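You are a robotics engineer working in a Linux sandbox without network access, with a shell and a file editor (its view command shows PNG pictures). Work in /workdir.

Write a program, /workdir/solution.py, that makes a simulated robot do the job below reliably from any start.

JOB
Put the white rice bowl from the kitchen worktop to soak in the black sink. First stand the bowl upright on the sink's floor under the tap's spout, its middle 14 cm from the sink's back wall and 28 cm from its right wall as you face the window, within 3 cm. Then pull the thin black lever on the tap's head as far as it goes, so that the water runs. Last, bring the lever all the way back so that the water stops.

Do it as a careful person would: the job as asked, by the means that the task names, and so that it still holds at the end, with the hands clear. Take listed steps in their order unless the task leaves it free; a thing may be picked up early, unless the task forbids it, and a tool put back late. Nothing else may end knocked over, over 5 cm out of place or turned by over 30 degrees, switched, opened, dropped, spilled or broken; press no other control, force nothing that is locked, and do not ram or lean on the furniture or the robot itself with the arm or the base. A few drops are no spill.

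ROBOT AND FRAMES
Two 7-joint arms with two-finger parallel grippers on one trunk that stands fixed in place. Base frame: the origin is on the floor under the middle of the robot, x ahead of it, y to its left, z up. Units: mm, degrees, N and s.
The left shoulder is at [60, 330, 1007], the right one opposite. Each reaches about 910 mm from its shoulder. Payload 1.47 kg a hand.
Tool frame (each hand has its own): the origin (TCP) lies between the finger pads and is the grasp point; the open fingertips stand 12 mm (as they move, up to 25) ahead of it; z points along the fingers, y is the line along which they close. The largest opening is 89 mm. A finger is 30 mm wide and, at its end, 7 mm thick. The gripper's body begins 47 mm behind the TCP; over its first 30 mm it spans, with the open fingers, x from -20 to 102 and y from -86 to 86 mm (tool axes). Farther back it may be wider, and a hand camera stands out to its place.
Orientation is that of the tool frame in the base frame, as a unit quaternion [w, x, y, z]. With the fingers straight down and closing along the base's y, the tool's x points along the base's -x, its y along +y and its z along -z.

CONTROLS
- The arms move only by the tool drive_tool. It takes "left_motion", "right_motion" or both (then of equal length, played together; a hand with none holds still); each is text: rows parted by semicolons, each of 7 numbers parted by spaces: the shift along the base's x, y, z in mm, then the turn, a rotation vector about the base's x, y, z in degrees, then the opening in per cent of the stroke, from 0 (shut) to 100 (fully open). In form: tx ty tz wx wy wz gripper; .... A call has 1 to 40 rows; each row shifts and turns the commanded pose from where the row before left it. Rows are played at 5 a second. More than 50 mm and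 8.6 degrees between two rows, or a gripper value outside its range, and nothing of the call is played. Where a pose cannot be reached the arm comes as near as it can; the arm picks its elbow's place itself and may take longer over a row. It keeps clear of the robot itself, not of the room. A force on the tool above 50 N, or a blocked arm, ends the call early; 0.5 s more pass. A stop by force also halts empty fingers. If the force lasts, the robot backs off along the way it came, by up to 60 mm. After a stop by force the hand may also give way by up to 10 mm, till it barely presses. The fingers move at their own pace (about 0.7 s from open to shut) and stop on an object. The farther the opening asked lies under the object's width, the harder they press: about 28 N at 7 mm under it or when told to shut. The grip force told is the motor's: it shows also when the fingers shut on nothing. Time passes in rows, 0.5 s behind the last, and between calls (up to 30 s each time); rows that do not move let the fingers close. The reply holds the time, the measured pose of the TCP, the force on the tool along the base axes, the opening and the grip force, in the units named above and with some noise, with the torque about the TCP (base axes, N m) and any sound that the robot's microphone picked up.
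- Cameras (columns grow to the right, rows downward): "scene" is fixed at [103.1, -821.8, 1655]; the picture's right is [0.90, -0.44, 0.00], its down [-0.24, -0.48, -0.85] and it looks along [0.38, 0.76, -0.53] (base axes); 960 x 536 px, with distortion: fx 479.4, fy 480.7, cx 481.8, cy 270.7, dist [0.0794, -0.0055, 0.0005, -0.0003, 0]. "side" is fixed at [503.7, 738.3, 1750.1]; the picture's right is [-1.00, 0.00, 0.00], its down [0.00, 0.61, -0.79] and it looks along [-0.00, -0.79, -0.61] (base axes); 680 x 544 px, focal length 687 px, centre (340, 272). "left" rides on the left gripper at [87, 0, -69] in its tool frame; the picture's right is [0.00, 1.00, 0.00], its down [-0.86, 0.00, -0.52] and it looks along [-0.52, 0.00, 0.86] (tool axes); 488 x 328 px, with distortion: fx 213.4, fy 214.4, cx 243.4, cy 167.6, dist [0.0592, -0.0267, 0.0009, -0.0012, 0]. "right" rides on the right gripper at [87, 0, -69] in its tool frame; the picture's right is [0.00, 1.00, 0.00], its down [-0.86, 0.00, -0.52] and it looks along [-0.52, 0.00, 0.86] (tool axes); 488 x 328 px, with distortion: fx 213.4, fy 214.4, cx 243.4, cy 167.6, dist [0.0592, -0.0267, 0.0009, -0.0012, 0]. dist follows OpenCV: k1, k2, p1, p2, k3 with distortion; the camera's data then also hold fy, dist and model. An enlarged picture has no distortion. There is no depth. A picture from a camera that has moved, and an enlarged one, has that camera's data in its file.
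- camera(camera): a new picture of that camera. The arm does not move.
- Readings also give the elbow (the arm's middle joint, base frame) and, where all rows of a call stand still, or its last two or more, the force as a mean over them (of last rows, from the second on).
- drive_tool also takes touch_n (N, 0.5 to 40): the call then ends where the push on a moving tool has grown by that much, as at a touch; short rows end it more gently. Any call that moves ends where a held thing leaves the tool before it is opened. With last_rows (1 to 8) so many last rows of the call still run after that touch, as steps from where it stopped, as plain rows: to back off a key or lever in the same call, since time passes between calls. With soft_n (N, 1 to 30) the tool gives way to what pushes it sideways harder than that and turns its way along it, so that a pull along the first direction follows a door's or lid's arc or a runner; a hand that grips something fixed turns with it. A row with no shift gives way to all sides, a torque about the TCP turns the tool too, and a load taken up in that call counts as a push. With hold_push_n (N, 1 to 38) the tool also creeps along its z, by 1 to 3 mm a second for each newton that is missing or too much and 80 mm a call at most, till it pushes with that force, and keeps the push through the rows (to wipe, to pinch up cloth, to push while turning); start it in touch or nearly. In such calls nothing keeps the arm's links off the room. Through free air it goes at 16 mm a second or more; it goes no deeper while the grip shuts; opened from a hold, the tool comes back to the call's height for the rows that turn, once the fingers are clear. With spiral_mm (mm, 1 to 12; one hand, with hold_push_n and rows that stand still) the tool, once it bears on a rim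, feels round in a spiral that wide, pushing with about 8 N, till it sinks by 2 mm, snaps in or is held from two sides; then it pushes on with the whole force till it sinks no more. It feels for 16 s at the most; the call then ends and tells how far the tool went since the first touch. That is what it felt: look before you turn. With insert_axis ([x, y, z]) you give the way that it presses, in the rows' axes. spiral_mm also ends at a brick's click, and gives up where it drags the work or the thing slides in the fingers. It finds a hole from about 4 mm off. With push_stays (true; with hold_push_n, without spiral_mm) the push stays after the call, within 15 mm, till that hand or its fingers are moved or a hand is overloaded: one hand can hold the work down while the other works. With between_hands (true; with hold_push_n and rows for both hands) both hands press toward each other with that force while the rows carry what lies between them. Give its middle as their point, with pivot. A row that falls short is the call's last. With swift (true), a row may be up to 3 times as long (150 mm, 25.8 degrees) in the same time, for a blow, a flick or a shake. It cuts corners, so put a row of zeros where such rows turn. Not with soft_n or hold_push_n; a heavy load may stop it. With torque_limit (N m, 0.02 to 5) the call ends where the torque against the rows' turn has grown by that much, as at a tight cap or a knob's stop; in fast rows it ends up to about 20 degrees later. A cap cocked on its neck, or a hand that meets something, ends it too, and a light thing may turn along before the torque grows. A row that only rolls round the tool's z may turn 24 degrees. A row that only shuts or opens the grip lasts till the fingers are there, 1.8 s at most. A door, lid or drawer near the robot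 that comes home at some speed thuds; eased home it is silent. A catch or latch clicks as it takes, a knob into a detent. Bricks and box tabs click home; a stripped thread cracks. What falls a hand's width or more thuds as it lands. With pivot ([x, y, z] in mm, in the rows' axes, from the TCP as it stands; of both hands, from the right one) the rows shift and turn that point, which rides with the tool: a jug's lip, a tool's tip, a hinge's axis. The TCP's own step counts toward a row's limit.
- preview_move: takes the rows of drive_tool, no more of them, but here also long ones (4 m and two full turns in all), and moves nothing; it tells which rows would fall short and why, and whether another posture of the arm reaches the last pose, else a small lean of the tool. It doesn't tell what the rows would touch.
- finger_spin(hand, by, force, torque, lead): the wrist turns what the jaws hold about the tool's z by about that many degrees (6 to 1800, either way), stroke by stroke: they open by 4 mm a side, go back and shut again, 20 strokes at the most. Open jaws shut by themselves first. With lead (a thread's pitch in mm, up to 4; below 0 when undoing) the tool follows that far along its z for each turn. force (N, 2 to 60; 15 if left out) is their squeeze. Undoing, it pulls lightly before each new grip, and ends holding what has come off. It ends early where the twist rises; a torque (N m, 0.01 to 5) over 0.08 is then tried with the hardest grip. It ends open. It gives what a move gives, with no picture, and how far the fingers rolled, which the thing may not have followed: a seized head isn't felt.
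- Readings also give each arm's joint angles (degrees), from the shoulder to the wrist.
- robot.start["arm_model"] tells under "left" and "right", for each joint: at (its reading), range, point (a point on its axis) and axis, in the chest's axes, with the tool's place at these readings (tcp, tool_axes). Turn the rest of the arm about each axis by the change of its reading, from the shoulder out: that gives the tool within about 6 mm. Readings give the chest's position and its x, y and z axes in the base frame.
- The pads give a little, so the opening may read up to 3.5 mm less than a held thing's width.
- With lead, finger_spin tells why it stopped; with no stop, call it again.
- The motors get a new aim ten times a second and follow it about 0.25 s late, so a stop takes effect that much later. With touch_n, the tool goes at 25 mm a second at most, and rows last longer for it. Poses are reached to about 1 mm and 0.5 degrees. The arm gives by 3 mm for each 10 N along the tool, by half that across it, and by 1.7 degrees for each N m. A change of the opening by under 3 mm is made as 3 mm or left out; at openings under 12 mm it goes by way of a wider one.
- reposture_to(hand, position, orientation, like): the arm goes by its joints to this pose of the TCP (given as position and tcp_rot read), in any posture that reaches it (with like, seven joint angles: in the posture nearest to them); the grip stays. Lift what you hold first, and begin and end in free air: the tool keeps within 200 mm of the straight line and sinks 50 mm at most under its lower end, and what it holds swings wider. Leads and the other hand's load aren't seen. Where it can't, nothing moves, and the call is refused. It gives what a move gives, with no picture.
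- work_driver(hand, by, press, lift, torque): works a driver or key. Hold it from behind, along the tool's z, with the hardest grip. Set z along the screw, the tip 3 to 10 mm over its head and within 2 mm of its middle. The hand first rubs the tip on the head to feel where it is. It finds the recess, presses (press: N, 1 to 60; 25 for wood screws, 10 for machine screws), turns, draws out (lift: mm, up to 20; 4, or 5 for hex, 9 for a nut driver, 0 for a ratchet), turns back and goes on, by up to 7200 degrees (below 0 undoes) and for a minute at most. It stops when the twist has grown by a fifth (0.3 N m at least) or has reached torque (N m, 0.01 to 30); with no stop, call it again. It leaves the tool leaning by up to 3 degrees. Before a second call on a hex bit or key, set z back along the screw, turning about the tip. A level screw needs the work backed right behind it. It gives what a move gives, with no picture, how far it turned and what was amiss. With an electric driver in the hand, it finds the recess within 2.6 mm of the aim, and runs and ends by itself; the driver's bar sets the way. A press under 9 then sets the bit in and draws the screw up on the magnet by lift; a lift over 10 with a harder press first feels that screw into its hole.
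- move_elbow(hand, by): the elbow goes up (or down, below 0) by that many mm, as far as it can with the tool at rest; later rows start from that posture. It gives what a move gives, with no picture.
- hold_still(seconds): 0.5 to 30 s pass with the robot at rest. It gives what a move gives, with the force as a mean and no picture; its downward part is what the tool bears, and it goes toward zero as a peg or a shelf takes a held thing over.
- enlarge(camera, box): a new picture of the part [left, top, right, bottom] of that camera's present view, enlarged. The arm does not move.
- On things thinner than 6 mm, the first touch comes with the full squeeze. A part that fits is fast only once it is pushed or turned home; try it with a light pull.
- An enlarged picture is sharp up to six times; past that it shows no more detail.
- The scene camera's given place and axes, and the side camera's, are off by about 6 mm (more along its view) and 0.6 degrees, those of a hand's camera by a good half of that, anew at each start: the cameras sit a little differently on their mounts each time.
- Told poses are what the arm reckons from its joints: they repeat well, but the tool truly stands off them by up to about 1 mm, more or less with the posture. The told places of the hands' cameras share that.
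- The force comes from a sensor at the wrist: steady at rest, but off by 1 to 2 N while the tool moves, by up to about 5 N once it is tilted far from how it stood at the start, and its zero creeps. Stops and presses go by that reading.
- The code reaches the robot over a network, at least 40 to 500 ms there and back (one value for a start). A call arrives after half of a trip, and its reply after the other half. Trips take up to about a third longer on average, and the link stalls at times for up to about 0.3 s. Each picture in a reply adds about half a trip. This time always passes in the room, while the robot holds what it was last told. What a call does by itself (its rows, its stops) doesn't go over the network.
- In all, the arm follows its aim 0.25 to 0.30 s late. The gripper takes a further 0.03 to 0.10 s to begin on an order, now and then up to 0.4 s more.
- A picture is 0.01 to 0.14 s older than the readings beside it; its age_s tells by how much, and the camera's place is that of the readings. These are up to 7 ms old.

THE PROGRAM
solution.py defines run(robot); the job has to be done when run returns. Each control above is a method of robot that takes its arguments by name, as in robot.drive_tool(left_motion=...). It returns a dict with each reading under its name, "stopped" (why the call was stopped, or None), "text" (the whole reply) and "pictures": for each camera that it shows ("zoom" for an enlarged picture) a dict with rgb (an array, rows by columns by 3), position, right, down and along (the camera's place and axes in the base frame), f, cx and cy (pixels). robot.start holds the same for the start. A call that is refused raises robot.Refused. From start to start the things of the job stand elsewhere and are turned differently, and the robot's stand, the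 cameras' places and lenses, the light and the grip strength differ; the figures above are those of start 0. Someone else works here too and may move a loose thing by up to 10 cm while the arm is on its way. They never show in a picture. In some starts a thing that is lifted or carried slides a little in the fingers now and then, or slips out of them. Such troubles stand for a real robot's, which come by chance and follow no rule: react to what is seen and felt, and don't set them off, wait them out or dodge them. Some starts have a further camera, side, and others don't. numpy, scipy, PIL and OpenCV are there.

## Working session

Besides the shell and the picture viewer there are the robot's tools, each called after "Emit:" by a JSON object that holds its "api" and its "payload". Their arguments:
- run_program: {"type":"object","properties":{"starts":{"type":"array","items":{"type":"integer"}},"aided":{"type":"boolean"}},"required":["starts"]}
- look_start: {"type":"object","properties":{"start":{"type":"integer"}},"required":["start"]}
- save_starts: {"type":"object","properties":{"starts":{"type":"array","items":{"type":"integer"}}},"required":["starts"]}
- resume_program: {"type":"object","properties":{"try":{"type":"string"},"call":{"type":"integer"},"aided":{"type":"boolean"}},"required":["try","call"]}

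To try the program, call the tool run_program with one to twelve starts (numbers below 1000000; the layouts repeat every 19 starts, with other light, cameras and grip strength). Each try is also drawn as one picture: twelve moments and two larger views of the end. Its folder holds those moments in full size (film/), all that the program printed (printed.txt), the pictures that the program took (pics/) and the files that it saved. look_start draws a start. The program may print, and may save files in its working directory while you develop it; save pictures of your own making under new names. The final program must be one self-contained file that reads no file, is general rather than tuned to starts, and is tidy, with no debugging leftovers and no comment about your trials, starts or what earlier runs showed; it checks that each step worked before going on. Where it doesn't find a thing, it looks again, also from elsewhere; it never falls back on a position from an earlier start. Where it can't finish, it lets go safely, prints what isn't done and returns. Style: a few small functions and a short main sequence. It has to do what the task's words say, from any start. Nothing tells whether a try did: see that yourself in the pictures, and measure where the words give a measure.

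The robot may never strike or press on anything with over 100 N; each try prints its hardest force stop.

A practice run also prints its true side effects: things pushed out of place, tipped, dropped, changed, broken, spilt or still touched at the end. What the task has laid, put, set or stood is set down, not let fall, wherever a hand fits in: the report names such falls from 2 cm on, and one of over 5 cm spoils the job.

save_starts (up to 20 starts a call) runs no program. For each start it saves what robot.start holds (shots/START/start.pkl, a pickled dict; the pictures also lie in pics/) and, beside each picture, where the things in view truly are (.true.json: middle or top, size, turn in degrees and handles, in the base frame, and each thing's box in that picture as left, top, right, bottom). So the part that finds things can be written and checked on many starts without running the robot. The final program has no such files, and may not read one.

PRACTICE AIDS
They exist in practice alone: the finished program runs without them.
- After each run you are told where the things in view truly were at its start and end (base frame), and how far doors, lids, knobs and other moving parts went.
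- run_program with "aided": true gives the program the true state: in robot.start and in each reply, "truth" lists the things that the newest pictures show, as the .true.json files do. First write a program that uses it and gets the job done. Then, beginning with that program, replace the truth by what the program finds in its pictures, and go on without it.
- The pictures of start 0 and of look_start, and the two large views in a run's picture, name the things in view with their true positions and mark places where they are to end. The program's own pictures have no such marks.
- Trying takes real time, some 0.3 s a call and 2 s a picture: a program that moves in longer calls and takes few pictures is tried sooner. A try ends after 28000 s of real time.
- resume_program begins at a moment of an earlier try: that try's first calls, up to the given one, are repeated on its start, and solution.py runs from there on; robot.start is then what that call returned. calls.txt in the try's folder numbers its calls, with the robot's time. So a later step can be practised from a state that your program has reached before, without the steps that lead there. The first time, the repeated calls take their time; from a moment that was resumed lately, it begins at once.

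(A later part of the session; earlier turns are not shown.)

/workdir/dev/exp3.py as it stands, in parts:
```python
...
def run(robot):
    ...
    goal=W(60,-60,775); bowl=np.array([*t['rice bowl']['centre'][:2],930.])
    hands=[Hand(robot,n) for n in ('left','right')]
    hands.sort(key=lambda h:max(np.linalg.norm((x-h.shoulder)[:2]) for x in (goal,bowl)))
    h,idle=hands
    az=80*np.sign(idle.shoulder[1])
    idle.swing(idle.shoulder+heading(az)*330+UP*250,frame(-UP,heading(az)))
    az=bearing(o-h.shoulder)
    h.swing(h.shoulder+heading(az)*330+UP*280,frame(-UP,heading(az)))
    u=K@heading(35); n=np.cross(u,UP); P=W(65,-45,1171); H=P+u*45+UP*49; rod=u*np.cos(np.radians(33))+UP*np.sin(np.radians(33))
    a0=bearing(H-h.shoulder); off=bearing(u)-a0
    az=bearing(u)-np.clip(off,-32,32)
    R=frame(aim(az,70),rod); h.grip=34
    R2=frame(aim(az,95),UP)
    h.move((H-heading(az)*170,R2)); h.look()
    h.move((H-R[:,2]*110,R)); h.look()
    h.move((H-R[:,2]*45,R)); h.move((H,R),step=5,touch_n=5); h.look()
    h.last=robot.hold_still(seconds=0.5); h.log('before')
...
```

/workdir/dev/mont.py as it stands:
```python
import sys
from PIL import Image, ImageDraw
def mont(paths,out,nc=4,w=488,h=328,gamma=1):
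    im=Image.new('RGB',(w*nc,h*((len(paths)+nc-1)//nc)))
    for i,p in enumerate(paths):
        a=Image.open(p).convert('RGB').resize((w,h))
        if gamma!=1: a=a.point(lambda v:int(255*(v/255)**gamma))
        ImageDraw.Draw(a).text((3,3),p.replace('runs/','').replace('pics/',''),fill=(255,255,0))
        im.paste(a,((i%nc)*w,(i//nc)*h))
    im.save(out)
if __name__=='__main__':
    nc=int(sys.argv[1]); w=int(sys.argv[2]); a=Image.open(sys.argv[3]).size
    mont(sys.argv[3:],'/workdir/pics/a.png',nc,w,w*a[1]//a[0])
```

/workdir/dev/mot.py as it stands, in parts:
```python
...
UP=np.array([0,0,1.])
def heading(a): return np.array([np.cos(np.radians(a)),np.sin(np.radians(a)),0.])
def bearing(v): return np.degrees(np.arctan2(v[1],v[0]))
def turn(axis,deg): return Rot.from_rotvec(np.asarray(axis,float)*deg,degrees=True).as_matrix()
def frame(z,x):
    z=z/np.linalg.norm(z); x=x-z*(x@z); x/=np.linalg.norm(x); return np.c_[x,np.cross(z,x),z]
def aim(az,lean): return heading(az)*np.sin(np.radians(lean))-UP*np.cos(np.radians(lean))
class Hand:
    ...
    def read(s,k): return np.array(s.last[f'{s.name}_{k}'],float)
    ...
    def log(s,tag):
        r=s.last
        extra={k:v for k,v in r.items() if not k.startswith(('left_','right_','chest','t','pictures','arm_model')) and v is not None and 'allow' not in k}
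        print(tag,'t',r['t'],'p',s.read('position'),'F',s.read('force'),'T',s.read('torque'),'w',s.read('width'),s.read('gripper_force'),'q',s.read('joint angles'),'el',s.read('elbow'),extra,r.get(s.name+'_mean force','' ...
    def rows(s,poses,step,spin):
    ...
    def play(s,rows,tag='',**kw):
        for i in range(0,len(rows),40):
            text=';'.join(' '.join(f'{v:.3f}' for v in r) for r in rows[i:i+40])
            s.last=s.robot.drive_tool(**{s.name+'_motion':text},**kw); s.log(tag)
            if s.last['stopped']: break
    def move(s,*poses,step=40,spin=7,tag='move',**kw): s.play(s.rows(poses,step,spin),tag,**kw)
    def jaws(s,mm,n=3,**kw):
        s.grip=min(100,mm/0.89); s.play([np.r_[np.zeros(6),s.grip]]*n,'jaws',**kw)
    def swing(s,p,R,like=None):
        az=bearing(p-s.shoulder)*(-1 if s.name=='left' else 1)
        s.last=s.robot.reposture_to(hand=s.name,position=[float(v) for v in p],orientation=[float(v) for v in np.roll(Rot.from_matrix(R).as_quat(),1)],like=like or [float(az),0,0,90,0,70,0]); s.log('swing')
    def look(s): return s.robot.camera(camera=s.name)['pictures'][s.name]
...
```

```bash
cd /workdir; cut -c1-230 runs/006_start0/printed.txt | head -31; echo; cut -c1-230 runs/006_start4/printed.txt | head -31; python3 dev/mont.py 3 560 $(ls runs/006_start0/pics/*right.png | tail -5) $(ls runs/006_start4/pics/*left.png | tail -5) $(ls runs/006_start0/pics/*side.png | tail -1) $(ls runs/006_start4/pics/*scene.png | tail -1)
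```

```text
swing t 4.1 p [ 117.1  655.3 1257.1] F [ 0.1  0.4 -0.2] T [-0.04  0.01 -0.01] w 88.8 0.1 q [-77.9 -16.7  -1.6  84.5  -0.4 112.1   0.6] el [  51.1  297.2 1303. ] {} 
swing t 7.8 p [ 325.9 -133.9 1287.1] F [ 0.1 -0.1  0.1] T [0.01 0.03 0.  ] w 88.8 0.1 q [ 31.  -12.3   3.9  74.1   1.2 118.2  -1.2] el [  48.9 -332.8 1303.9] {} 
move t 11.5 p [ 549.4  -40.8 1219.9] F [-2.1 -0.4 -1.4] T [ 0.07 -0.12 -0.08] w 30.5 0.1 q [ 26.3  -4.6   4.4 138.4   0.5 -49.    0.1] el [  83.9 -314.  1302.9] {} 
move t 13.4 p [ 608.5   -6.9 1257. ] F [-1.9 -1.  -1.4] T [ 0.13 -0.24 -0.01] w 30.5 0.2 q [ 33.3  -4.6  -2.8 112.6  -0.6   2.2  -4.3] el [  85.2 -316.  1303.2] {} 
move t 14.9 p [ 660.1   24.9 1235.4] F [-2.  -0.8 -1.2] T [ 0.13 -0.23 -0.02] w 30.5 0.0 q [ 39.    7.7  -8.1 101.8   6.9   0.8 -10.3] el [ 134.9 -279.1 1290.3] {} 
move t 17.7 p [ 697.2   46.  1220.9] F [-2.  -0.8 -1.1] T [ 0.11 -0.21 -0.02] w 30.5 0.2 q [ 36.   16.5  -5.2  92.8   9.2   0.4 -12.4] el [ 170.9 -255.  1272.9] {} 
before t 19.2 p [ 697.    46.  1220.8] F [-2.  -0.8 -1.1] T [ 0.11 -0.21 -0.02] w 30.5 0.0 q [ 36.1  16.5  -5.2  92.9   9.2   0.3 -12.4] el [ 170.9 -255.  1272.9] {} [-1.95, -0.83, -1.02]
jaws t 21.3 p [ 696.9   46.2 1220.8] F [-2.1 -0.5 -1. ] T [ 0.11 -0.18 -0.01] w 9.7 27.8 q [ 36.1  16.5  -5.3  92.9   9.1   0.3 -12.3] el [ 170.9 -255.  1272.9] {} [-2.13, -0.55, -0.97]
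move t 22.7 p [ 694.2   44.3 1223.6] F [-1.7  0.6 -2.1] T [ 0.11 -0.25 -0.04] w 9.7 28.1 q [ 33.   16.1  -1.1  95.6  10.7  -5.9 -14.5] el [ 170.9 -259.  1274.1] {} 
   angle 3.8 M -0.064
move t 24.0 p [ 690.7   41.6 1226.9] F [-1.1 -0.1 -1.5] T [ 0.08 -0.21 -0.04] w 9.7 28.1 q [ 26.9  16.2   6.2  98.5  10.4 -13.6 -15.4] el [ 174.8 -265.  1273.8] {} 
   angle 8.4 M -0.096
move t 25.6 p [ 684.3   37.2 1231.1] F [-0.6 -1.  -2.5] T [ 0.02 -0.22  0.19] w 9.7 27.7 q [ 21.1  17.4  12.6 102.1   6.2 -25.6 -12.6] el [ 183.  -270.  1271.3] {} 
   angle 15.9 M -0.147
move t 27.3 p [ 676.9   32.1 1234.9] F [-1.5 -1.  -2.7] T [ 0.02 -0.12 -0.04] w 9.7 28.1 q [ 19.2  19.8  14.3 104.2   2.6 -37.8  -9.9] el [ 195.  -269.  1264.8] {} 
   angle 23.9 M -0.177
move t 29.1 p [ 669.7   27.  1237.2] F [-3.5 -1.3 -3.2] T [-0.03 -0.01 -0.08] w 9.7 28.1 q [ 18.9  23.1  14.7 104.6   0.7 -49.   -8.7] el [ 209.1 -265.1 1257. ] {} 
   angle 31.5 M -0.169
move t 30.4 p [ 665.5   24.  1237.6] F [-5.  -2.5 -3.1] T [-0.13  0.14 -0.07] w 9.7 27.9 q [ 19.   25.5  14.7 104.1  -0.2 -55.3  -8.4] el [ 217.9 -260.8 1249.9] {} 
   angle 36.1 M -0.209
move t 31.4 p [ 663.7   23.1 1238. ] F [-4.2 -1.7 -3.4] T [-0.09  0.09 -0.09] w 9.7 28.2 q [ 18.9  26.6  14.8 103.7  -0.9 -57.7  -8.1] el [ 223. -260. 1246.] {} 
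   angle 37.9 M -0.216
move t 32.5 p [ 662.3   22.  1238. ] F [-4.7 -2.2 -3.7] T [-0.2   0.14 -0.05] w 9.7 27.9 q [ 19.   27.8  14.8 103.1  -1.2 -60.2  -7.9] el [ 226.9 -257.9 1243. ] {} 
   angle 39.9 M -0.270
move t 33.7 p [ 661.8   21.6 1238. ] F [ 1.1  1.5 -3.8] T [-0.34  0.23 -0.06] w 9.7 28.0 q [ 19.4  29.2  14.7 102.1  -1.1 -62.6  -8.5] el [ 232.1 -255.1 1238.1] {} 
   angle 41.8 M -0.884
move t 34.8 p [ 662.    21.7 1237.9] F [11.   7.9 -1.7] T [-0.45  0.35 -0.06] w 9.7 28.5 q [ 19.5  30.7  14.6 101.   -1.7 -64.7  -8.4] el [ 238.1 -253.  1233. ] {} 
   angle 43.7 M -1.828
{'name': 'kitchen tap lever', 'centre': [658.0, 19.0, 1222.0], 'handles': [[663.0, 22.0, 1242.0]], 'moves': 'turns', 'axis': [0.57, -0.82, 0.0], 'pivot': [660.0, 20.0, 1171.0], 'now': 40.0, 'shut_open': [0.0, 40.0]}
move t 36.9 p [ 661.3   21.3 1238.1] F [10.3  7.7 -4. ] T [-0.04 -0.16 -0.05] w 9.7 27.8 q [ 19.   28.2  14.8 103.   -1.4 -61.5  -7.9] el [ 228.9 -258.  1241. ] {} 
   angle 40.9 M -1.135

swing t 3.5 p [ 117.2 -655.  1256.5] F [ 0.  -0.1  0.2] T [0.02 0.01 0.  ] w 88.8 0.1 q [-76.2 -16.6  -2.8  84.5  -0.6 112.2   0.8] el [  49.1 -298.1 1303.1] {} 
swing t 7.0 p [ 388.9  301.1 1286.6] F [-0.1 -0.4  0. ] T [ 0.06 -0.02  0.  ] w 88.8 0.0 q [  4.6 -12.2   0.4  74.2   0.  118.3   0.1] el [  48.9  331.  1304. ] {} 
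move t 11.5 p [ 726.5  236.8 1221.3] F [-0.1  0.3 -0.2] T [ 0.    0.   -0.02] w 29.6 0.1 q [-105.7  -50.4   87.   115.5  -10.7  -39.3   60.3] el [ 170.9  128.9 1196. ] {} 
move t 13.7 p [ 794.2  240.5 1258.4] F [-0.2  0.   0.1] T [-0.02  0.02  0.02] w 29.6 0.1 q [-145.1  -18.5  146.6   86.3  -11.7    8.8   53.6] el [ 187.   277.  1271.1] {} 
move t 15.8 p [ 854.8  243.  1233.8] F [-0.2  0.1  0. ] T [-0.02  0.01  0.01] w 29.6 0.0 q [-152.7  -32.7  150.5   70.2    4.4   11.1   42.4] el [ 247.1  263.  1229. ] {} 
move t 18.2 p [ 896.7  245.8 1220.2] F [-0.8  0.2  0.3] T [-0.03  0.    0.  ] w 29.6 0.0 q [-156.2  -46.1  146.9   51.8   19.3   17.4   34.7] el [ 293.   259.1 1177.9] {} 
before t 19.5 p [ 897.2  246.7 1219.9] F [-0.5  0.  -0.2] T [-0.01 -0.03  0.  ] w 29.6 0.2 q [-156.4  -46.2  147.    51.7   19.3   17.4   34.7] el [ 293.   259.1 1177.9] {} [-0.4, -0.09, -0.06]
jaws t 21.5 p [ 897.   245.5 1220.5] F [ 0.9 -2.7  1.6] T [-0.1  -0.02  0.14] w 9.6 24.8 q [-156.3  -46.3  146.9   51.5   19.3   17.6   34.9] el [ 293.   259.1 1177.9] {} [0.54, -2.17, 1.15]
move t 22.5 p [ 894.3  243.6 1223.4] F [ 0.4 -2.8  1.3] T [-0.17 -0.03  0.11] w 9.6 24.4 q [-153.9  -45.4  144.8   55.8   18.4   11.8   34.6] el [ 288.   252.  1181.9] {} 
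   angle 4.0 M 0.016
move t 23.6 p [ 891.2  241.6 1226. ] F [ 4.5 -3.   1.7] T [-0.06 -0.04  0.26] w 9.6 25.1 q [-151.8  -44.9  143.1   59.7   17.8    5.8   34. ] el [ 283.   246.  1184.9] {} 
   angle 8.0 M -0.079
move t 25.2 p [ 884.5  237.2 1231. ] F [ 2.8 -1.9  0.7] T [-0.15 -0.13  0.21] w 9.6 25.5 q [-147.7  -45.8  138.    65.2   17.2   -4.9   34. ] el [ 279.2  233.  1183.1] {} 
   angle 16.1 M -0.068
move t 26.6 p [ 876.9  231.9 1234.7] F [ 2.5 -0.2  0.7] T [-0.08 -0.12  0.02] w 9.6 25.0 q [-143.9  -48.8  131.8   68.6   18.6  -14.4   34.1] el [ 279.9  218.  1174.1] {} 
   angle 24.3 M -0.097
move t 28.1 p [ 869.8  226.7 1236.9] F [0.9 1.6 1.6] T [-0.09 -0.09  0.02] w 9.6 24.7 q [-141.9  -52.4  127.4   70.1   20.8  -22.8   33.4] el [ 284.1  207.9 1160.2] {} 
   angle 31.9 M -0.111
move t 29.4 p [ 866.   224.3 1237.5] F [-1.4  2.   1.4] T [ 0.02  0.13 -0.02] w 9.6 24.3 q [-141.1  -54.9  124.8   70.2   22.9  -26.4   32.8] el [ 286.9  202.1 1151. ] {} 
   angle 35.7 M -0.129
move t 30.4 p [ 863.9  222.8 1237.8] F [-1.7  2.4  2. ] T [ 0.03  0.12 -0.02] w 9.6 24.9 q [-140.8  -56.4  123.4   70.    24.3  -28.6   32.4] el [ 288.9  199.  1144.8] {} 
   angle 38.1 M -0.116
move t 31.2 p [ 862.7  221.9 1237.9] F [-1.4  3.6  1.8] T [-0.03  0.17  0.  ] w 9.6 25.3 q [-140.6  -57.6  122.4   69.7   25.5  -29.9   32.1] el [ 290.9  198.1 1140.1] {} 
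   angle 39.5 M -0.258
move t 32.4 p [ 863.   222.  1237.7] F [6.2 5.  3.1] T [-0.5   0.26  0.02] w 9.6 24.8 q [-141.   -59.5  121.4   68.5   27.3  -31.4   32. ] el [ 294.9  197.  1132. ] {} 
   angle 41.3 M -1.064
move t 33.5 p [ 862.   221.9 1237.7] F [17.5  6.3  5.2] T [-0.83  0.07  0.25] w 10.8 24.6 q [-141.3  -61.7  119.8   67.3   29.7  -33.2   30.9] el [ 299.   195.9 1123. ] {} 
   angle 43.9 M -1.762
{'name': 'kitchen tap lever', 'centre': [858.0, 218.0, 1222.0], 'handles': [[863.0, 222.0, 1242.0]], 'moves': 'turns', 'axis': [0.57, -0.82, 0.0], 'pivot': [860.0, 220.0, 1171.0], 'now': 40.0, 'shut_open': [0.0, 40.0]}
move t 35.1 p [ 860.7  221.9 1237.7] F [13.9  7.9  4.7] T [-0.69 -0.03  0.17] w 10.0 25.3 q [-140.3  -57.7  121.8   70.6   24.6  -31.1   32.6] el [ 289.9  197.1 1140. ] {} 
   angle 40.6 M -1.471
```

View /workdir/pics/a.png

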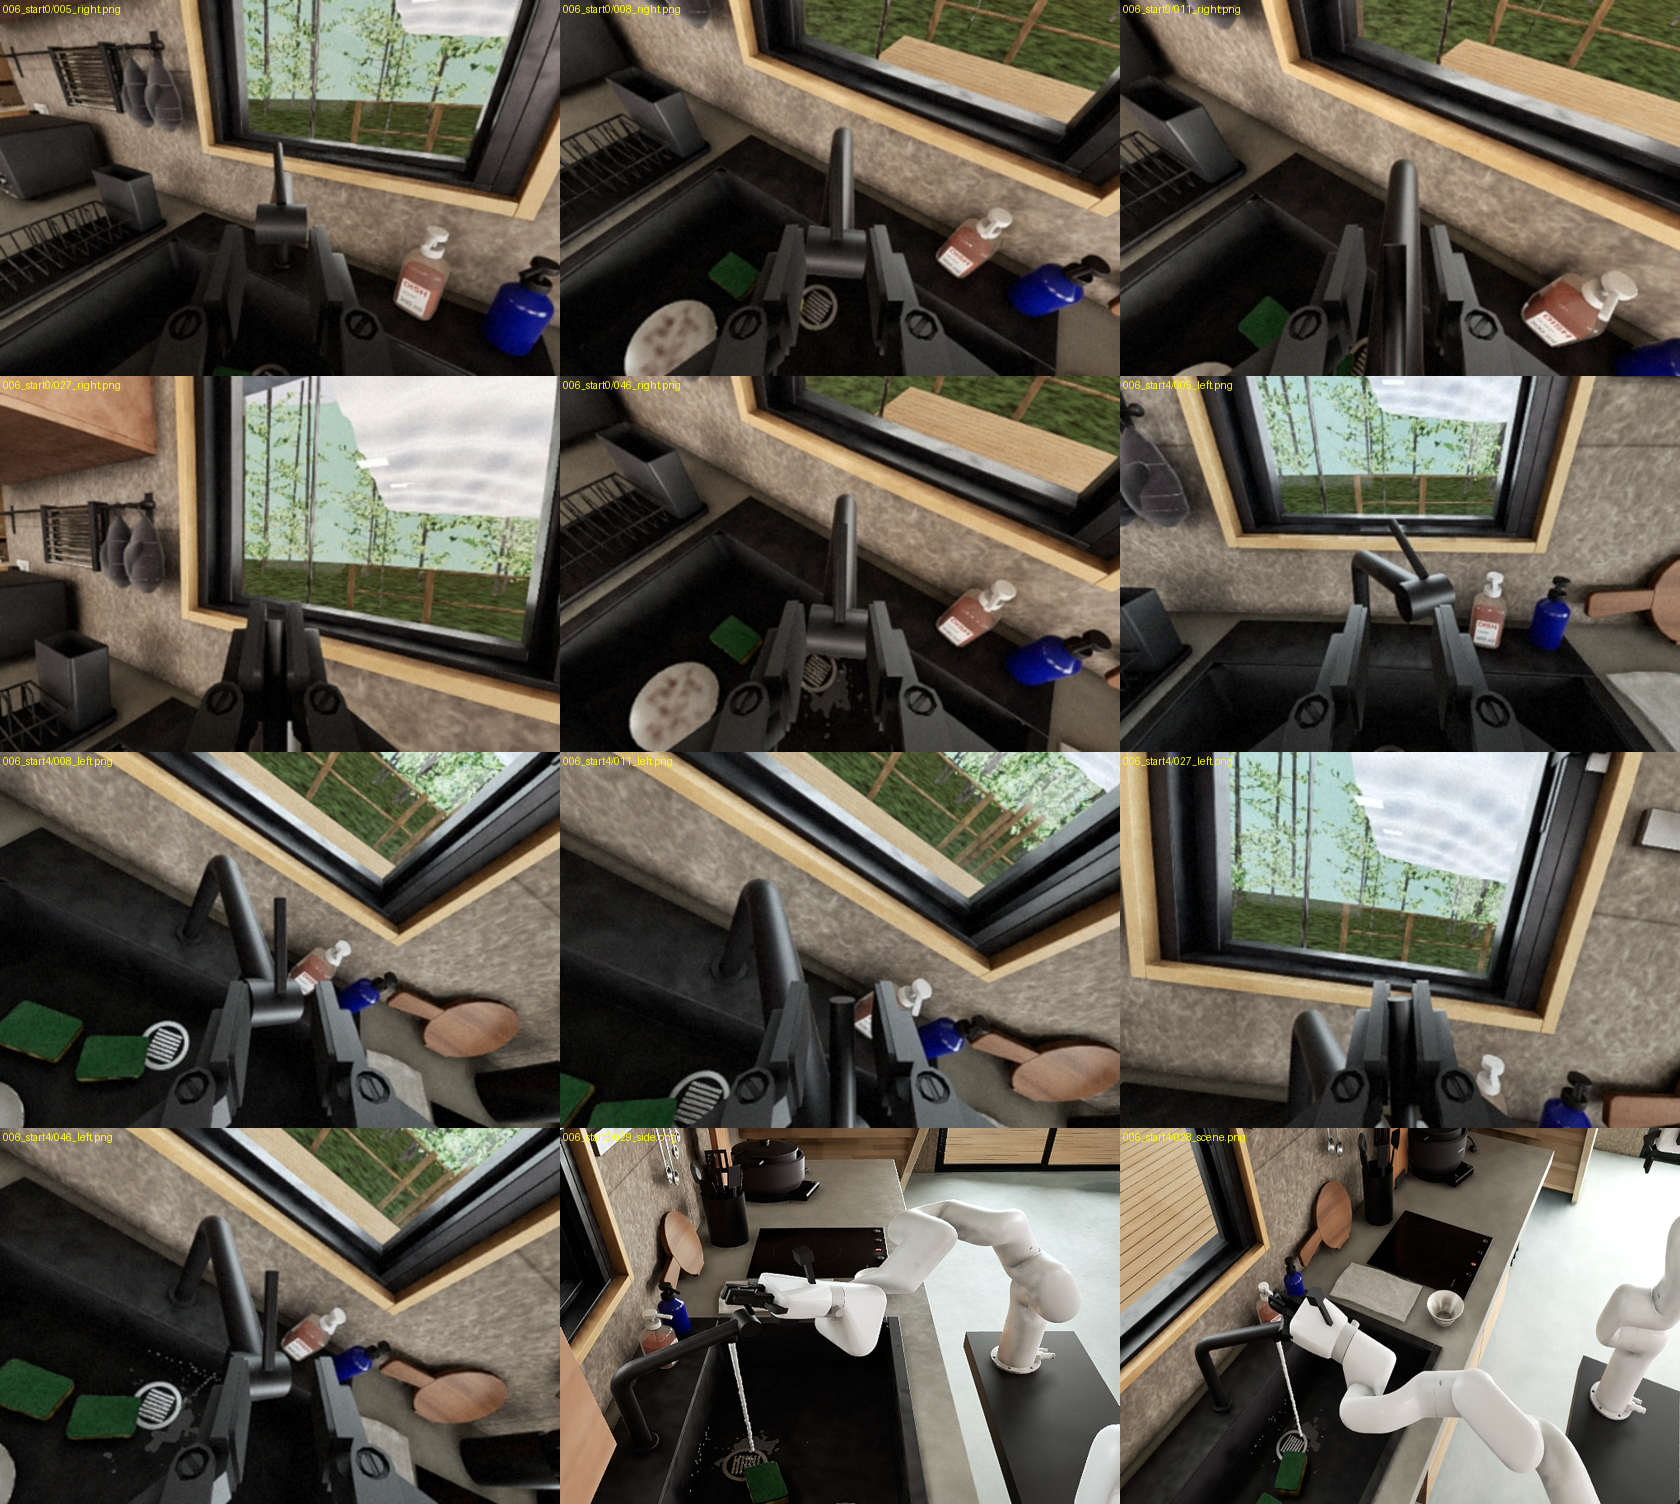

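```bash
cd /workdir; python3 - <<'EOF'
s=open('dev/mot.py').read()
s=s.replace("""        print(tag,'t',r['t'],'p',s.read('position'),'F',s.read('force'),'T',s.read('torque'),'w',s.read('width'),s.read('gripper_force'),'q',s.read('joint angles'),'el',s.read('elbow'),extra,r.get(s.name+'_mean force',''))""",
"""        lev=[x['now'] for x in (r.get('truth') or []) if x['name']=='kitchen tap lever'] if isinstance(r.get('truth'),list) else [x['now'] for x in r.get('truth',{}).get('things',[]) if x['name']=='kitchen tap lever']
        print(tag,'t',r['t'],'p',s.read('position'),'F',s.read('force'),'T',s.read('torque'),'w',s.read('width'),'q',s.read('joint angles').round(),'lever',lev,str(r['stopped'])[:70],[(k,str(v)[:60]) for k,v in extra.items() if not k.startswith('stopped')])""")
open('dev/mot.py','w').write(s)
s=open('dev/exp3.py').read()
s=s[:s.index("    u=K@heading(35)")]+'''    u=K@heading(35); n=np.cross(u,UP); P0=W(65,-45,1171); P=P0+u*4+n*3+UP*2; H=P+u*45+UP*49; rod=u*np.cos(np.radians(33))+UP*np.sin(np.radians(33))
    a0=bearing(H-h.shoulder); off=bearing(u)-a0
    az=bearing(u)-np.clip(off,-32,32)
    R=frame(aim(az,70),rod); h.grip=34
    h.move((H-R[:,2]*110,R)); h.look()
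    for variant in ('torque','soft','softpivot'):
        print('====',variant)
        h.move((H-R[:,2]*45,R)); h.move((H,R),step=5,touch_n=5)
        F0,T0=h.read('force'),h.read('torque')
        h.jaws(0,5,soft_n=2)
        p0,R0=h.pose
        def mom():
            p,R=h.pose; F=h.read('force')-F0; T=h.read('torque')-T0
            print('   angle %.1f M %.3f'%(Rot.from_matrix(R@R0.T).as_rotvec(degrees=True)@n,n@(np.cross(p-P0,F)/1000+T)), 'F',np.array([u,n,UP])@F)
        mom()
        for sg in (1,-1):
            p,Q=h.pose
            try:
                if variant=='torque': h.play([np.r_[0,0,0,n*sg*1.5,0]]*32,'arc',pivot=list(map(float,P-p)),torque_limit=0.4)
                elif variant=='softpivot': h.play([np.r_[0,0,0,n*sg*1.5,0]]*32,'arc',pivot=list(map(float,P-p)),soft_n=3,touch_n=6)
                else: h.move(*[(P+turn(n,a*sg)@(p-P),turn(n,a*sg)@Q) for a in np.arange(1.5,48.1,1.5)],soft_n=3,touch_n=6)
            except robot.Refused as e: print('refused',e)
            mom()
        h.jaws(30)
        p,Q=h.pose; h.move((p-Q[:,2]*45,Q),step=20)
'''
open('dev/exp4.py','w').write(s)
EOF
cat dev/mot.py dev/exp4.py > solution.py
```

```text
(no output)
```

Emit:
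{"api": "run_program", "payload": {"starts": [0,4], "aided": true}}

```text
start 0: the program ran to its end; ended at 82 s after 25 calls; force stops 0; side effects: none; picture: runs/007_start0/film.png
truly, at the start (base frame, mm): rice bowl middle [416.0, -414.0, 959.0], turned 89.0 degrees; kitchen sink top [595.0, 65.0, 775.0], turned -90.0 degrees; kitchen tap lever middle [685.0, 38.0, 1211.0], turned to -0.0 degrees (shut 0.0, open 40.0)
truly, at the end (base frame, mm): rice bowl middle [416.0, -414.0, 959.0], turned 89.0 degrees; kitchen sink top [595.0, 65.0, 775.0], turned -90.0 degrees; kitchen tap lever middle [681.0, 35.0, 1215.0], turned to 6.8 degrees (shut 0.0, open 40.0); dish soap pump middle [868.0, -123.0, 1081.0], slid to -0.0 (shut 0.0, open 13.0); dish soap middle [875.0, -125.0, 998.0], turned -105.0 degrees; hand soap pump middle [870.0, -241.0, 1076.0], slid to -0.0 (shut 0.0, open 13.0); hand soap middle [875.0, -245.0, 995.0], turned -130.0 degrees; kitchen window handle middle [965.0, -164.0, 1477.0], turned to 0.0 degrees (shut 0.0, open 85.0)
truly, parts that move: kitchen tap lever turns from 0 (shut) to 40 (open) degrees: -0 at the start, -0 to 39.6 on the way, 6.8 at the end; dish soap pump slides from 0 (shut) to 13 (open) mm: -0 at the start, -0 to -0 on the way, -0 at the end; hand soap pump slides from 0 (shut) to 13 (open) mm: -0 at the start, -0 to -0 on the way, -0 at the end; kitchen window handle turns from 0 (shut) to 85 (open) degrees: 0 at the start, 0 to 0 on the way, 0 at the end
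1.5 -0.9 -0.9] T [ 0.1  -0.17  0.01] w 29.7 q [ 33.   8.  -2. 101.   1.   1.  -6.] lever [0.2] None []
move t 42.8 p [ 701.9   45.1 1222.6] F [-1.7 -0.8 -0.9] T [ 0.09 -0.18 -0.01] w 29.7 q [32. 17. -2. 92.  2.  1. -6.] lever [0.2] None []
jaws t 44.9 p [ 700.2   48.2 1222.1] F [-3.5  0.6 -0.8] T [ 0.13 -0.15  0.08] w 9.7 q [33. 17. -2. 92.  1.  1. -6.] lever [0.1] None []
   angle 0.0 M 0.038 F [-0.67 -2.18  0.1 ]
move t 51.6 p [ 664.4   23.2 1241.1] F [ 0.6  2.5 -0.3] T [ 0.25 -0.13 -0.08] w 9.7 q [ 33.  29.  -2. 101.   2. -62.  -3.] lever [39.4] stopped in row 31 (right hand): the force on the tool changed by as mu []
   angle 42.4 M -0.211 F [ 3.78 -1.38  0.6 ]
move t 58.3 p [ 699.4   47.7 1222.8] F [-3.4 -0.7 -2.2] T [ 0.04 -0.05 -0.07] w 9.7 q [ 42.  17. -13.  91.   4.   3.  -7.] lever [0.6] stopped in row 30 (right hand): the force on the tool changed by as mu []
   angle -1.2 M -0.129 F [-1.34 -1.06 -1.3 ]
jaws t 59.8 p [ 700.3   47.9 1222. ] F [-1.3 -0.9 -0.7] T [ 0.09 -0.13  0.03] w 29.7 q [ 42.  18. -13.  91.   4.   3.  -7.] lever [0.7] None []
move t 61.3 p [ 663.3   28.2 1237.8] F [-1.3 -0.7 -0.8] T [ 0.09 -0.16  0.02] w 29.7 q [ 47.   9. -18. 100.  -2.   3.  -2.] lever [0.7] None []
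==== softpivot
move t 62.3 p [ 665.    24.6 1238. ] F [-1.3 -0.9 -0.8] T [ 0.09 -0.14  0.03] w 29.7 q [ 40.   8.  -9. 101.  10.   1. -13.] lever [0.7] None []
move t 65.0 p [ 702.4   45.  1221.9] F [-1.3 -1.1 -0.8] T [ 0.1  -0.14  0.05] w 29.7 q [ 37.  17.  -6.  91.  12.   2. -15.] lever [0.7] None []
jaws t 67.2 p [ 700.6   48.5 1221.7] F [-1.3  1.8 -0.5] T [ 0.08 -0.19  0.03] w 9.7 q [ 38.  17.  -8.  91.  11.   1. -14.] lever [0.5] None []
   angle 0.0 M -0.040 F [ 1.66 -2.38  0.3 ]
arc t 74.0 p [ 665.1   23.8 1241.4] F [ 0.2  2.1 -1. ] T [ 0.15 -0.2  -0.08] w 9.7 q [ 23.  30.  11. 100.   2. -63. -10.] lever [39.4] stopped in row 31 (right hand): the force on the tool changed by as mu []
   angle 42.7 M -0.139 F [ 3.06 -1.76 -0.2 ]
arc t 79.5 p [ 695.5   44.8 1227.1] F [-2.8 -0.8 -3.6] T [ 0.12 -0.16 -0.02] w 9.7 q [ 39.  17.  -6.  96.  20. -11. -23.] lever [6.8] stopped in row 25 (right hand): the force on the tool changed by as mu []
   angle 7.7 M -0.034 F [-1.06 -1.11 -2.8 ]
jaws t 81.0 p [ 695.5   44.9 1226.9] F [-1.7 -0.6 -0.9] T [ 0.07 -0.15 -0.02] w 29.7 q [ 39.  17.  -6.  96.  20. -11. -23.] lever [6.8] None []
move t 82.4 p [ 656.9   23.4 1236.1] F [-1.7 -0.7 -1. ] T [ 0.08 -0.16 -0.02] w 29.7 q [ 43.   9.  -9. 106.  21. -13. -24.] lever [6.8] None []

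start 4: the program ran to its end; ended at 74 s after 25 calls; force stops 0; side effects: none; picture: runs/007_start4/film.png
truly, at the start (base frame, mm): rice bowl middle [609.0, -198.0, 959.0], turned 0.0 degrees; kitchen sink top [795.0, 265.0, 775.0], turned -90.0 degrees; kitchen tap lever middle [885.0, 237.0, 1211.0], turned to -0.0 degrees (shut 0.0, open 40.0)
truly, at the end (base frame, mm): rice bowl middle [609.0, -198.0, 959.0], turned 0.0 degrees; kitchen sink top [795.0, 265.0, 775.0], turned -90.0 degrees; kitchen tap lever middle [862.0, 221.0, 1222.0], turned to 34.9 degrees (shut 0.0, open 40.0); dish soap pump middle [1068.0, 77.0, 1081.0], slid to -0.0 (shut 0.0, open 13.0); dish soap middle [1075.0, 75.0, 998.0], turned -105.0 degrees; hand soap pump middle [1070.0, -41.0, 1076.0], slid to -0.0 (shut 0.0, open 13.0); hand soap middle [1075.0, -45.0, 995.0], turned -130.0 degrees
truly, parts that move: kitchen tap lever turns from 0 (shut) to 40 (open) degrees: -0 at the start, -0 to 40 on the way, 34.9 at the end; dish soap pump slides from 0 (shut) to 13 (open) mm: -0 at the start, -0 to -0 on the way, -0 at the end; hand soap pump slides from 0 (shut) to 13 (open) mm: -0 at the start, -0 to -0 on the way, -0 at the end; kitchen window handle turns from 0 (shut) to 85 (open) degrees: 0 at the start, 0 to 0 on the way, 0 at the end
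0.01  0.02  0.02] w 29.6 q [  8.  32.  -3.  66. -30.  15.  64.] lever [0.4] None []
move t 39.6 p [ 901.6  245.5 1222.6] F [-0.4  0.  -0.1] T [-0.01 -0.02  0.01] w 29.6 q [  6.  45.   0.  47. -26.  20.  58.] lever [0.4] None []
jaws t 41.6 p [ 901.9  247.1 1221.7] F [-0.7  2.3 -0.5] T [ 0.1  -0.11 -0.01] w 9.6 q [  6.  45.   0.  47. -26.  20.  57.] lever [1.4] None []
   angle 0.0 M 0.062 F [ 1.07 -2.06 -0.4 ]
move t 48.1 p [ 866.5  222.7 1241.7] F [ 0.   0.7 -0.3] T [-0.18 -0.16  0.12] w 9.6 q [  42.   77. -101.   72.   -2.  -27.  101.] lever [39.9] stopped in row 30 (left hand): the force on the tool changed by as muc []
   angle 40.5 M -0.036 F [ 0.73 -0.34 -0.2 ]
move t 54.7 p [ 902.   247.5 1221.7] F [1.3 0.3 1.5] T [ 0.08  0.15 -0.18] w 9.6 q [  3.  46.   6.  44. -24.  24.  52.] lever [0.7] stopped in row 30 (left hand): the force on the tool changed by as muc []
   angle -2.9 M -0.087 F [1.56 0.73 1.6 ]
jaws t 56.2 p [ 902.9  247.8 1220.7] F [-0.5 -0.3 -0.4] T [ 0.01 -0.06  0.05] w 29.6 q [  4.  46.   6.  43. -24.  24.  53.] lever [0.6] None []
move t 57.5 p [ 860.8  246.4 1238.7] F [-0.4  0.2  0.4] T [-0.02  0.04  0.  ] w 29.6 q [  4.  32.   3.  64. -26.  19.  58.] lever [0.6] None []
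==== softpivot
move t 58.4 p [ 859.8  244.5 1237.2] F [-0.5 -0.2  0. ] T [ 0.02 -0.01  0.05] w 29.6 q [  7.  32.  -2.  66. -31.  15.  64.] lever [0.6] None []
move t 60.8 p [ 902.2  245.6 1222.1] F [-0.2  0.3 -0.1] T [-0.03 -0.02 -0.02] w 29.6 q [  6.  45.   0.  47. -27.  20.  59.] lever [0.6] None []
jaws t 62.8 p [ 902.1  246.4 1220. ] F [ 0.   1.6 -0.1] T [ 0.08 -0.14 -0.05] w 9.6 q [  6.  45.   0.  48. -27.  20.  59.] lever [0.9] None []
   angle 0.0 M 0.117 F [ 0.91 -0.95  0.  ]
arc t 69.3 p [ 866.8  222.6 1240.6] F [ 0.5  0.2 -1.3] T [-0.19 -0.18  0.06] w 9.6 q [  42.   80. -104.   72.   -1.  -27.  103.] lever [39.9] stopped in row 30 (left hand): the force on the tool changed by as muc []
   angle 41.4 M -0.005 F [ 0.52  0.48 -1.2 ]
arc t 70.9 p [ 871.7  226.  1239.7] F [-0.3  0.3 -1.5] T [0.03 0.02 0.02] w 9.6 q [ 42.  71. -95.  70. -12. -24. 104.] lever [34.8] stopped in row 6 (left hand): the force on the tool changed by as much []
   angle 35.6 M -0.011 F [-0.08 -0.06 -1.4 ]
jaws t 72.4 p [ 871.7  226.  1239.8] F [-0.5 -0.2 -0.1] T [-0.01  0.03  0.05] w 29.6 q [ 42.  71. -95.  70. -12. -24. 104.] lever [34.9] None []
move t 73.6 p [ 827.5  222.2 1230.7] F [-0.4  0.  -0.1] T [0.   0.01 0.01] w 29.6 q [ 53.  72. -98.  87. -10. -31. 101.] lever [34.9] None []
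```

```bash
cd /workdir; for d in $(ls -d runs/* | tail -2); do echo $d; tail -n +4 $d/printed.txt | grep -v '^move.*None' | cut -c1-260; done
```

```text
runs/007_start0
==== torque
jaws t 18.1 p [ 699.9   48.  1221.2] F [-4.2  0.5 -1.1] T [ 0.17 -0.26  0.  ] w 9.7 q [32. 17. -2. 92.  2.  1. -6.] lever [-0.0] None []
   angle 0.0 M 0.145 F [-1.14 -2.38 -0.2 ]
arc t 27.5 p [ 664.2   23.  1240.3] F [-1.   2.3 -1.2] T [ 0.12 -0.14 -0.15] w 9.7 q [ 26.  29.   5. 101.  -1. -62.  -4.] lever [39.6] stopped in row 30 (right hand): the torque grew by the amount asked; t []
   angle 42.3 M -0.205 F [ 2.52 -2.02 -0.3 ]
arc t 35.0 p [ 699.7   47.9 1222.1] F [-16.9  -7.   -4.9] T [ 0.43 -0.48 -0.29] w 9.7 q [33. 17. -3. 88.  1. 10. -6.] lever [-0.0] None []
   angle -5.3 M 1.042 F [-15.84  -3.52  -4.  ]
jaws t 37.4 p [ 699.6   47.8 1222.3] F [-1.7 -0.9 -0.7] T [ 0.1  -0.18  0.01] w 29.7 q [33. 17. -3. 88.  1. 10. -5.] lever [0.2] None []
==== soft
jaws t 44.9 p [ 700.2   48.2 1222.1] F [-3.5  0.6 -0.8] T [ 0.13 -0.15  0.08] w 9.7 q [33. 17. -2. 92.  1.  1. -6.] lever [0.1] None []
   angle 0.0 M 0.038 F [-0.67 -2.18  0.1 ]
move t 51.6 p [ 664.4   23.2 1241.1] F [ 0.6  2.5 -0.3] T [ 0.25 -0.13 -0.08] w 9.7 q [ 33.  29.  -2. 101.   2. -62.  -3.] lever [39.4] stopped in row 31 (right hand): the force on the tool changed by as mu []
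   angle 42.4 M -0.211 F [ 3.78 -1.38  0.6 ]
move t 58.3 p [ 699.4   47.7 1222.8] F [-3.4 -0.7 -2.2] T [ 0.04 -0.05 -0.07] w 9.7 q [ 42.  17. -13.  91.   4.   3.  -7.] lever [0.6] stopped in row 30 (right hand): the force on the tool changed by as mu []
   angle -1.2 M -0.129 F [-1.34 -1.06 -1.3 ]
jaws t 59.8 p [ 700.3   47.9 1222. ] F [-1.3 -0.9 -0.7] T [ 0.09 -0.13  0.03] w 29.7 q [ 42.  18. -13.  91.   4.   3.  -7.] lever [0.7] None []
==== softpivot
jaws t 67.2 p [ 700.6   48.5 1221.7] F [-1.3  1.8 -0.5] T [ 0.08 -0.19  0.03] w 9.7 q [ 38.  17.  -8.  91.  11.   1. -14.] lever [0.5] None []
   angle 0.0 M -0.040 F [ 1.66 -2.38  0.3 ]
arc t 74.0 p [ 665.1   23.8 1241.4] F [ 0.2  2.1 -1. ] T [ 0.15 -0.2  -0.08] w 9.7 q [ 23.  30.  11. 100.   2. -63. -10.] lever [39.4] stopped in row 31 (right hand): the force on the tool changed by as mu []
   angle 42.7 M -0.139 F [ 3.06 -1.76 -0.2 ]
arc t 79.5 p [ 695.5   44.8 1227.1] F [-2.8 -0.8 -3.6] T [ 0.12 -0.16 -0.02] w 9.7 q [ 39.  17.  -6.  96.  20. -11. -23.] lever [6.8] stopped in row 25 (right hand): the force on the tool changed by as mu []
   angle 7.7 M -0.034 F [-1.06 -1.11 -2.8 ]
jaws t 81.0 p [ 695.5   44.9 1226.9] F [-1.7 -0.6 -0.9] T [ 0.07 -0.15 -0.02] w 29.7 q [ 39.  17.  -6.  96.  20. -11. -23.] lever [6.8] None []
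runs/007_start4
==== torque
jaws t 17.3 p [ 901.5  246.9 1220.4] F [-0.7  2.5 -0.1] T [ 0.08 -0.1   0.03] w 9.6 q [  6.  44.   0.  48. -27.  20.  59.] lever [0.7] None []
   angle 0.0 M 0.080 F [ 0.83 -2.23  0.3 ]
arc t 25.7 p [ 866.1  222.5 1240.5] F [-0.3  0.8  0.6] T [-0.1  -0.02  0.04] w 9.6 q [  43.   80. -105.   72.   -6.  -26.  108.] lever [40.0] stopped in row 29 (left hand): the torque grew by the amount asked; th []
   angle 40.6 M -0.068 F [ 0.18 -0.61  1.  ]
arc t 32.7 p [ 901.7  247.5 1221.1] F [-0.5 -2.  -2.6] T [ 0.18  0.07 -0.2 ] w 9.6 q [  5.  45.   2.  46. -25.  22.  56.] lever [0.4] stopped in row 31 (left hand): the torque grew by the amount asked; th []
   angle -1.7 M -0.006 F [-1.59  1.57 -2.2 ]
jaws t 34.1 p [ 902.1  247.7 1220.7] F [-0.6 -0.2  0. ] T [ 0.01 -0.01  0.04] w 29.6 q [  5.  45.   2.  46. -25.  22.  57.] lever [0.4] None []
==== soft
jaws t 41.6 p [ 901.9  247.1 1221.7] F [-0.7  2.3 -0.5] T [ 0.1  -0.11 -0.01] w 9.6 q [  6.  45.   0.  47. -26.  20.  57.] lever [1.4] None []
   angle 0.0 M 0.062 F [ 1.07 -2.06 -0.4 ]
move t 48.1 p [ 866.5  222.7 1241.7] F [ 0.   0.7 -0.3] T [-0.18 -0.16  0.12] w 9.6 q [  42.   77. -101.   72.   -2.  -27.  101.] lever [39.9] stopped in row 30 (left hand): the force on the tool changed by as muc []
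   angle 40.5 M -0.036 F [ 0.73 -0.34 -0.2 ]
move t 54.7 p [ 902.   247.5 1221.7] F [1.3 0.3 1.5] T [ 0.08  0.15 -0.18] w 9.6 q [  3.  46.   6.  44. -24.  24.  52.] lever [0.7] stopped in row 30 (left hand): the force on the tool changed by as muc []
   angle -2.9 M -0.087 F [1.56 0.73 1.6 ]
jaws t 56.2 p [ 902.9  247.8 1220.7] F [-0.5 -0.3 -0.4] T [ 0.01 -0.06  0.05] w 29.6 q [  4.  46.   6.  43. -24.  24.  53.] lever [0.6] None []
==== softpivot
jaws t 62.8 p [ 902.1  246.4 1220. ] F [ 0.   1.6 -0.1] T [ 0.08 -0.14 -0.05] w 9.6 q [  6.  45.   0.  48. -27.  20.  59.] lever [0.9] None []
   angle 0.0 M 0.117 F [ 0.91 -0.95  0.  ]
arc t 69.3 p [ 866.8  222.6 1240.6] F [ 0.5  0.2 -1.3] T [-0.19 -0.18  0.06] w 9.6 q [  42.   80. -104.   72.   -1.  -27.  103.] lever [39.9] stopped in row 30 (left hand): the force on the tool changed by as muc []
   angle 41.4 M -0.005 F [ 0.52  0.48 -1.2 ]
arc t 70.9 p [ 871.7  226.  1239.7] F [-0.3  0.3 -1.5] T [0.03 0.02 0.02] w 9.6 q [ 42.  71. -95.  70. -12. -24. 104.] lever [34.8] stopped in row 6 (left hand): the force on the tool changed by as much []
   angle 35.6 M -0.011 F [-0.08 -0.06 -1.4 ]
jaws t 72.4 p [ 871.7  226.  1239.8] F [-0.5 -0.2 -0.1] T [-0.01  0.03  0.05] w 29.6 q [ 42.  71. -95.  70. -12. -24. 104.] lever [34.9] None []
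```

```bash
cd /workdir; cat > dev/exp5.py <<'EOF'
import pickle
def things(r):
    t=r['truth']
    if isinstance(t,dict): t=t['things']
    return {x['name']:x for x in t}
def rim(c,az,side,depth=8):
    z=aim(az,27); return c-heading(az)*56.5+UP*57+z*depth, frame(z,heading(az+90*side))
SH=[]
def run(robot):
    np.set_printoptions(suppress=True,precision=1,linewidth=200)
    t=things(robot.start); s=t['kitchen sink']; K=turn(UP,s['yaw']+90); o=np.array([*s['top'][:2],0.])
    W=lambda *v: K@np.array(v,float)+o
    goal=W(60,-60,775); bowl=np.array([*t['rice bowl']['centre'][:2],930.])
    hands=[Hand(robot,n) for n in ('left','right')]
    hands.sort(key=lambda h:max(np.linalg.norm((x-h.shoulder)[:2]) for x in (goal,bowl)))
    h,idle=hands
    def shot(tag,cam=None):
        r=robot.camera(camera=cam or h.name); t=things(r); b=t.get('rice bowl')
        SH.append(dict(tag=tag,pic=r['pictures'][cam or h.name],truth=t,sink=s,pose=h.pose,width=h.read('width'))); pickle.dump(SH,open('shots.pkl','wb'))
        print('SHOT',tag,b and (b['centre'],b['tilt']))
        return b and np.array([*b['centre'][:2],b['foot_top_z'][0]])
    az=80*np.sign(idle.shoulder[1])
    idle.swing(idle.shoulder+heading(az)*330+UP*250,frame(-UP,heading(az)))
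    az=bearing(o-h.shoulder)
    h.swing(h.shoulder+heading(az)*330+UP*280,frame(-UP,heading(az)))
    h.grip=0
    h.move((o-heading(az)*220+UP*1350,frame(aim(az,45),UP)))
    shot('survey')
    az=bearing(goal-h.shoulder); side=np.sign(bearing(bowl-h.shoulder)-az)
    h.grip=50
    for i in range(4):
        p,R=rim(bowl,az,side)
        h.move((p-R[:,2]*110,R)); b=shot('pre110')
        if b is not None and np.linalg.norm(b-bowl)>3: bowl=b; continue
        h.move((p-R[:,2]*50,R)); b=shot('pre50')
        if b is not None and np.linalg.norm(b-bowl)>3: bowl=b; h.move((p-R[:,2]*110,R)); continue
        h.move((p,R),step=5,touch_n=4); b=shot('at')
        if b is not None and np.linalg.norm(b-bowl)>3: bowl=b; h.move((p-R[:,2]*110,R)); continue
        break
    h.jaws(0,5)
    h.move((p+UP*28,R),step=10)
    shot('lifted')
    h.move(rim(W(30,-210,958),az,side),step=25)
    shot('over')
    if h.read('width')>2:
        h.move(rim(goal+UP*20,az,side),step=25)
        shot('low')
    if h.read('width')>2:
        h.move(rim(goal-UP*10,az,side),step=2,touch_n=3)
    h.jaws(35,4)
    p,R=h.pose
    h.move((p-R[:,2]*50,R),step=15)
    h.move((p-R[:,2]*110,R))
    shot('placed'); shot('end','scene')
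EOF
cat dev/mot.py dev/exp5.py > solution.py
```

```text
(no output)
```

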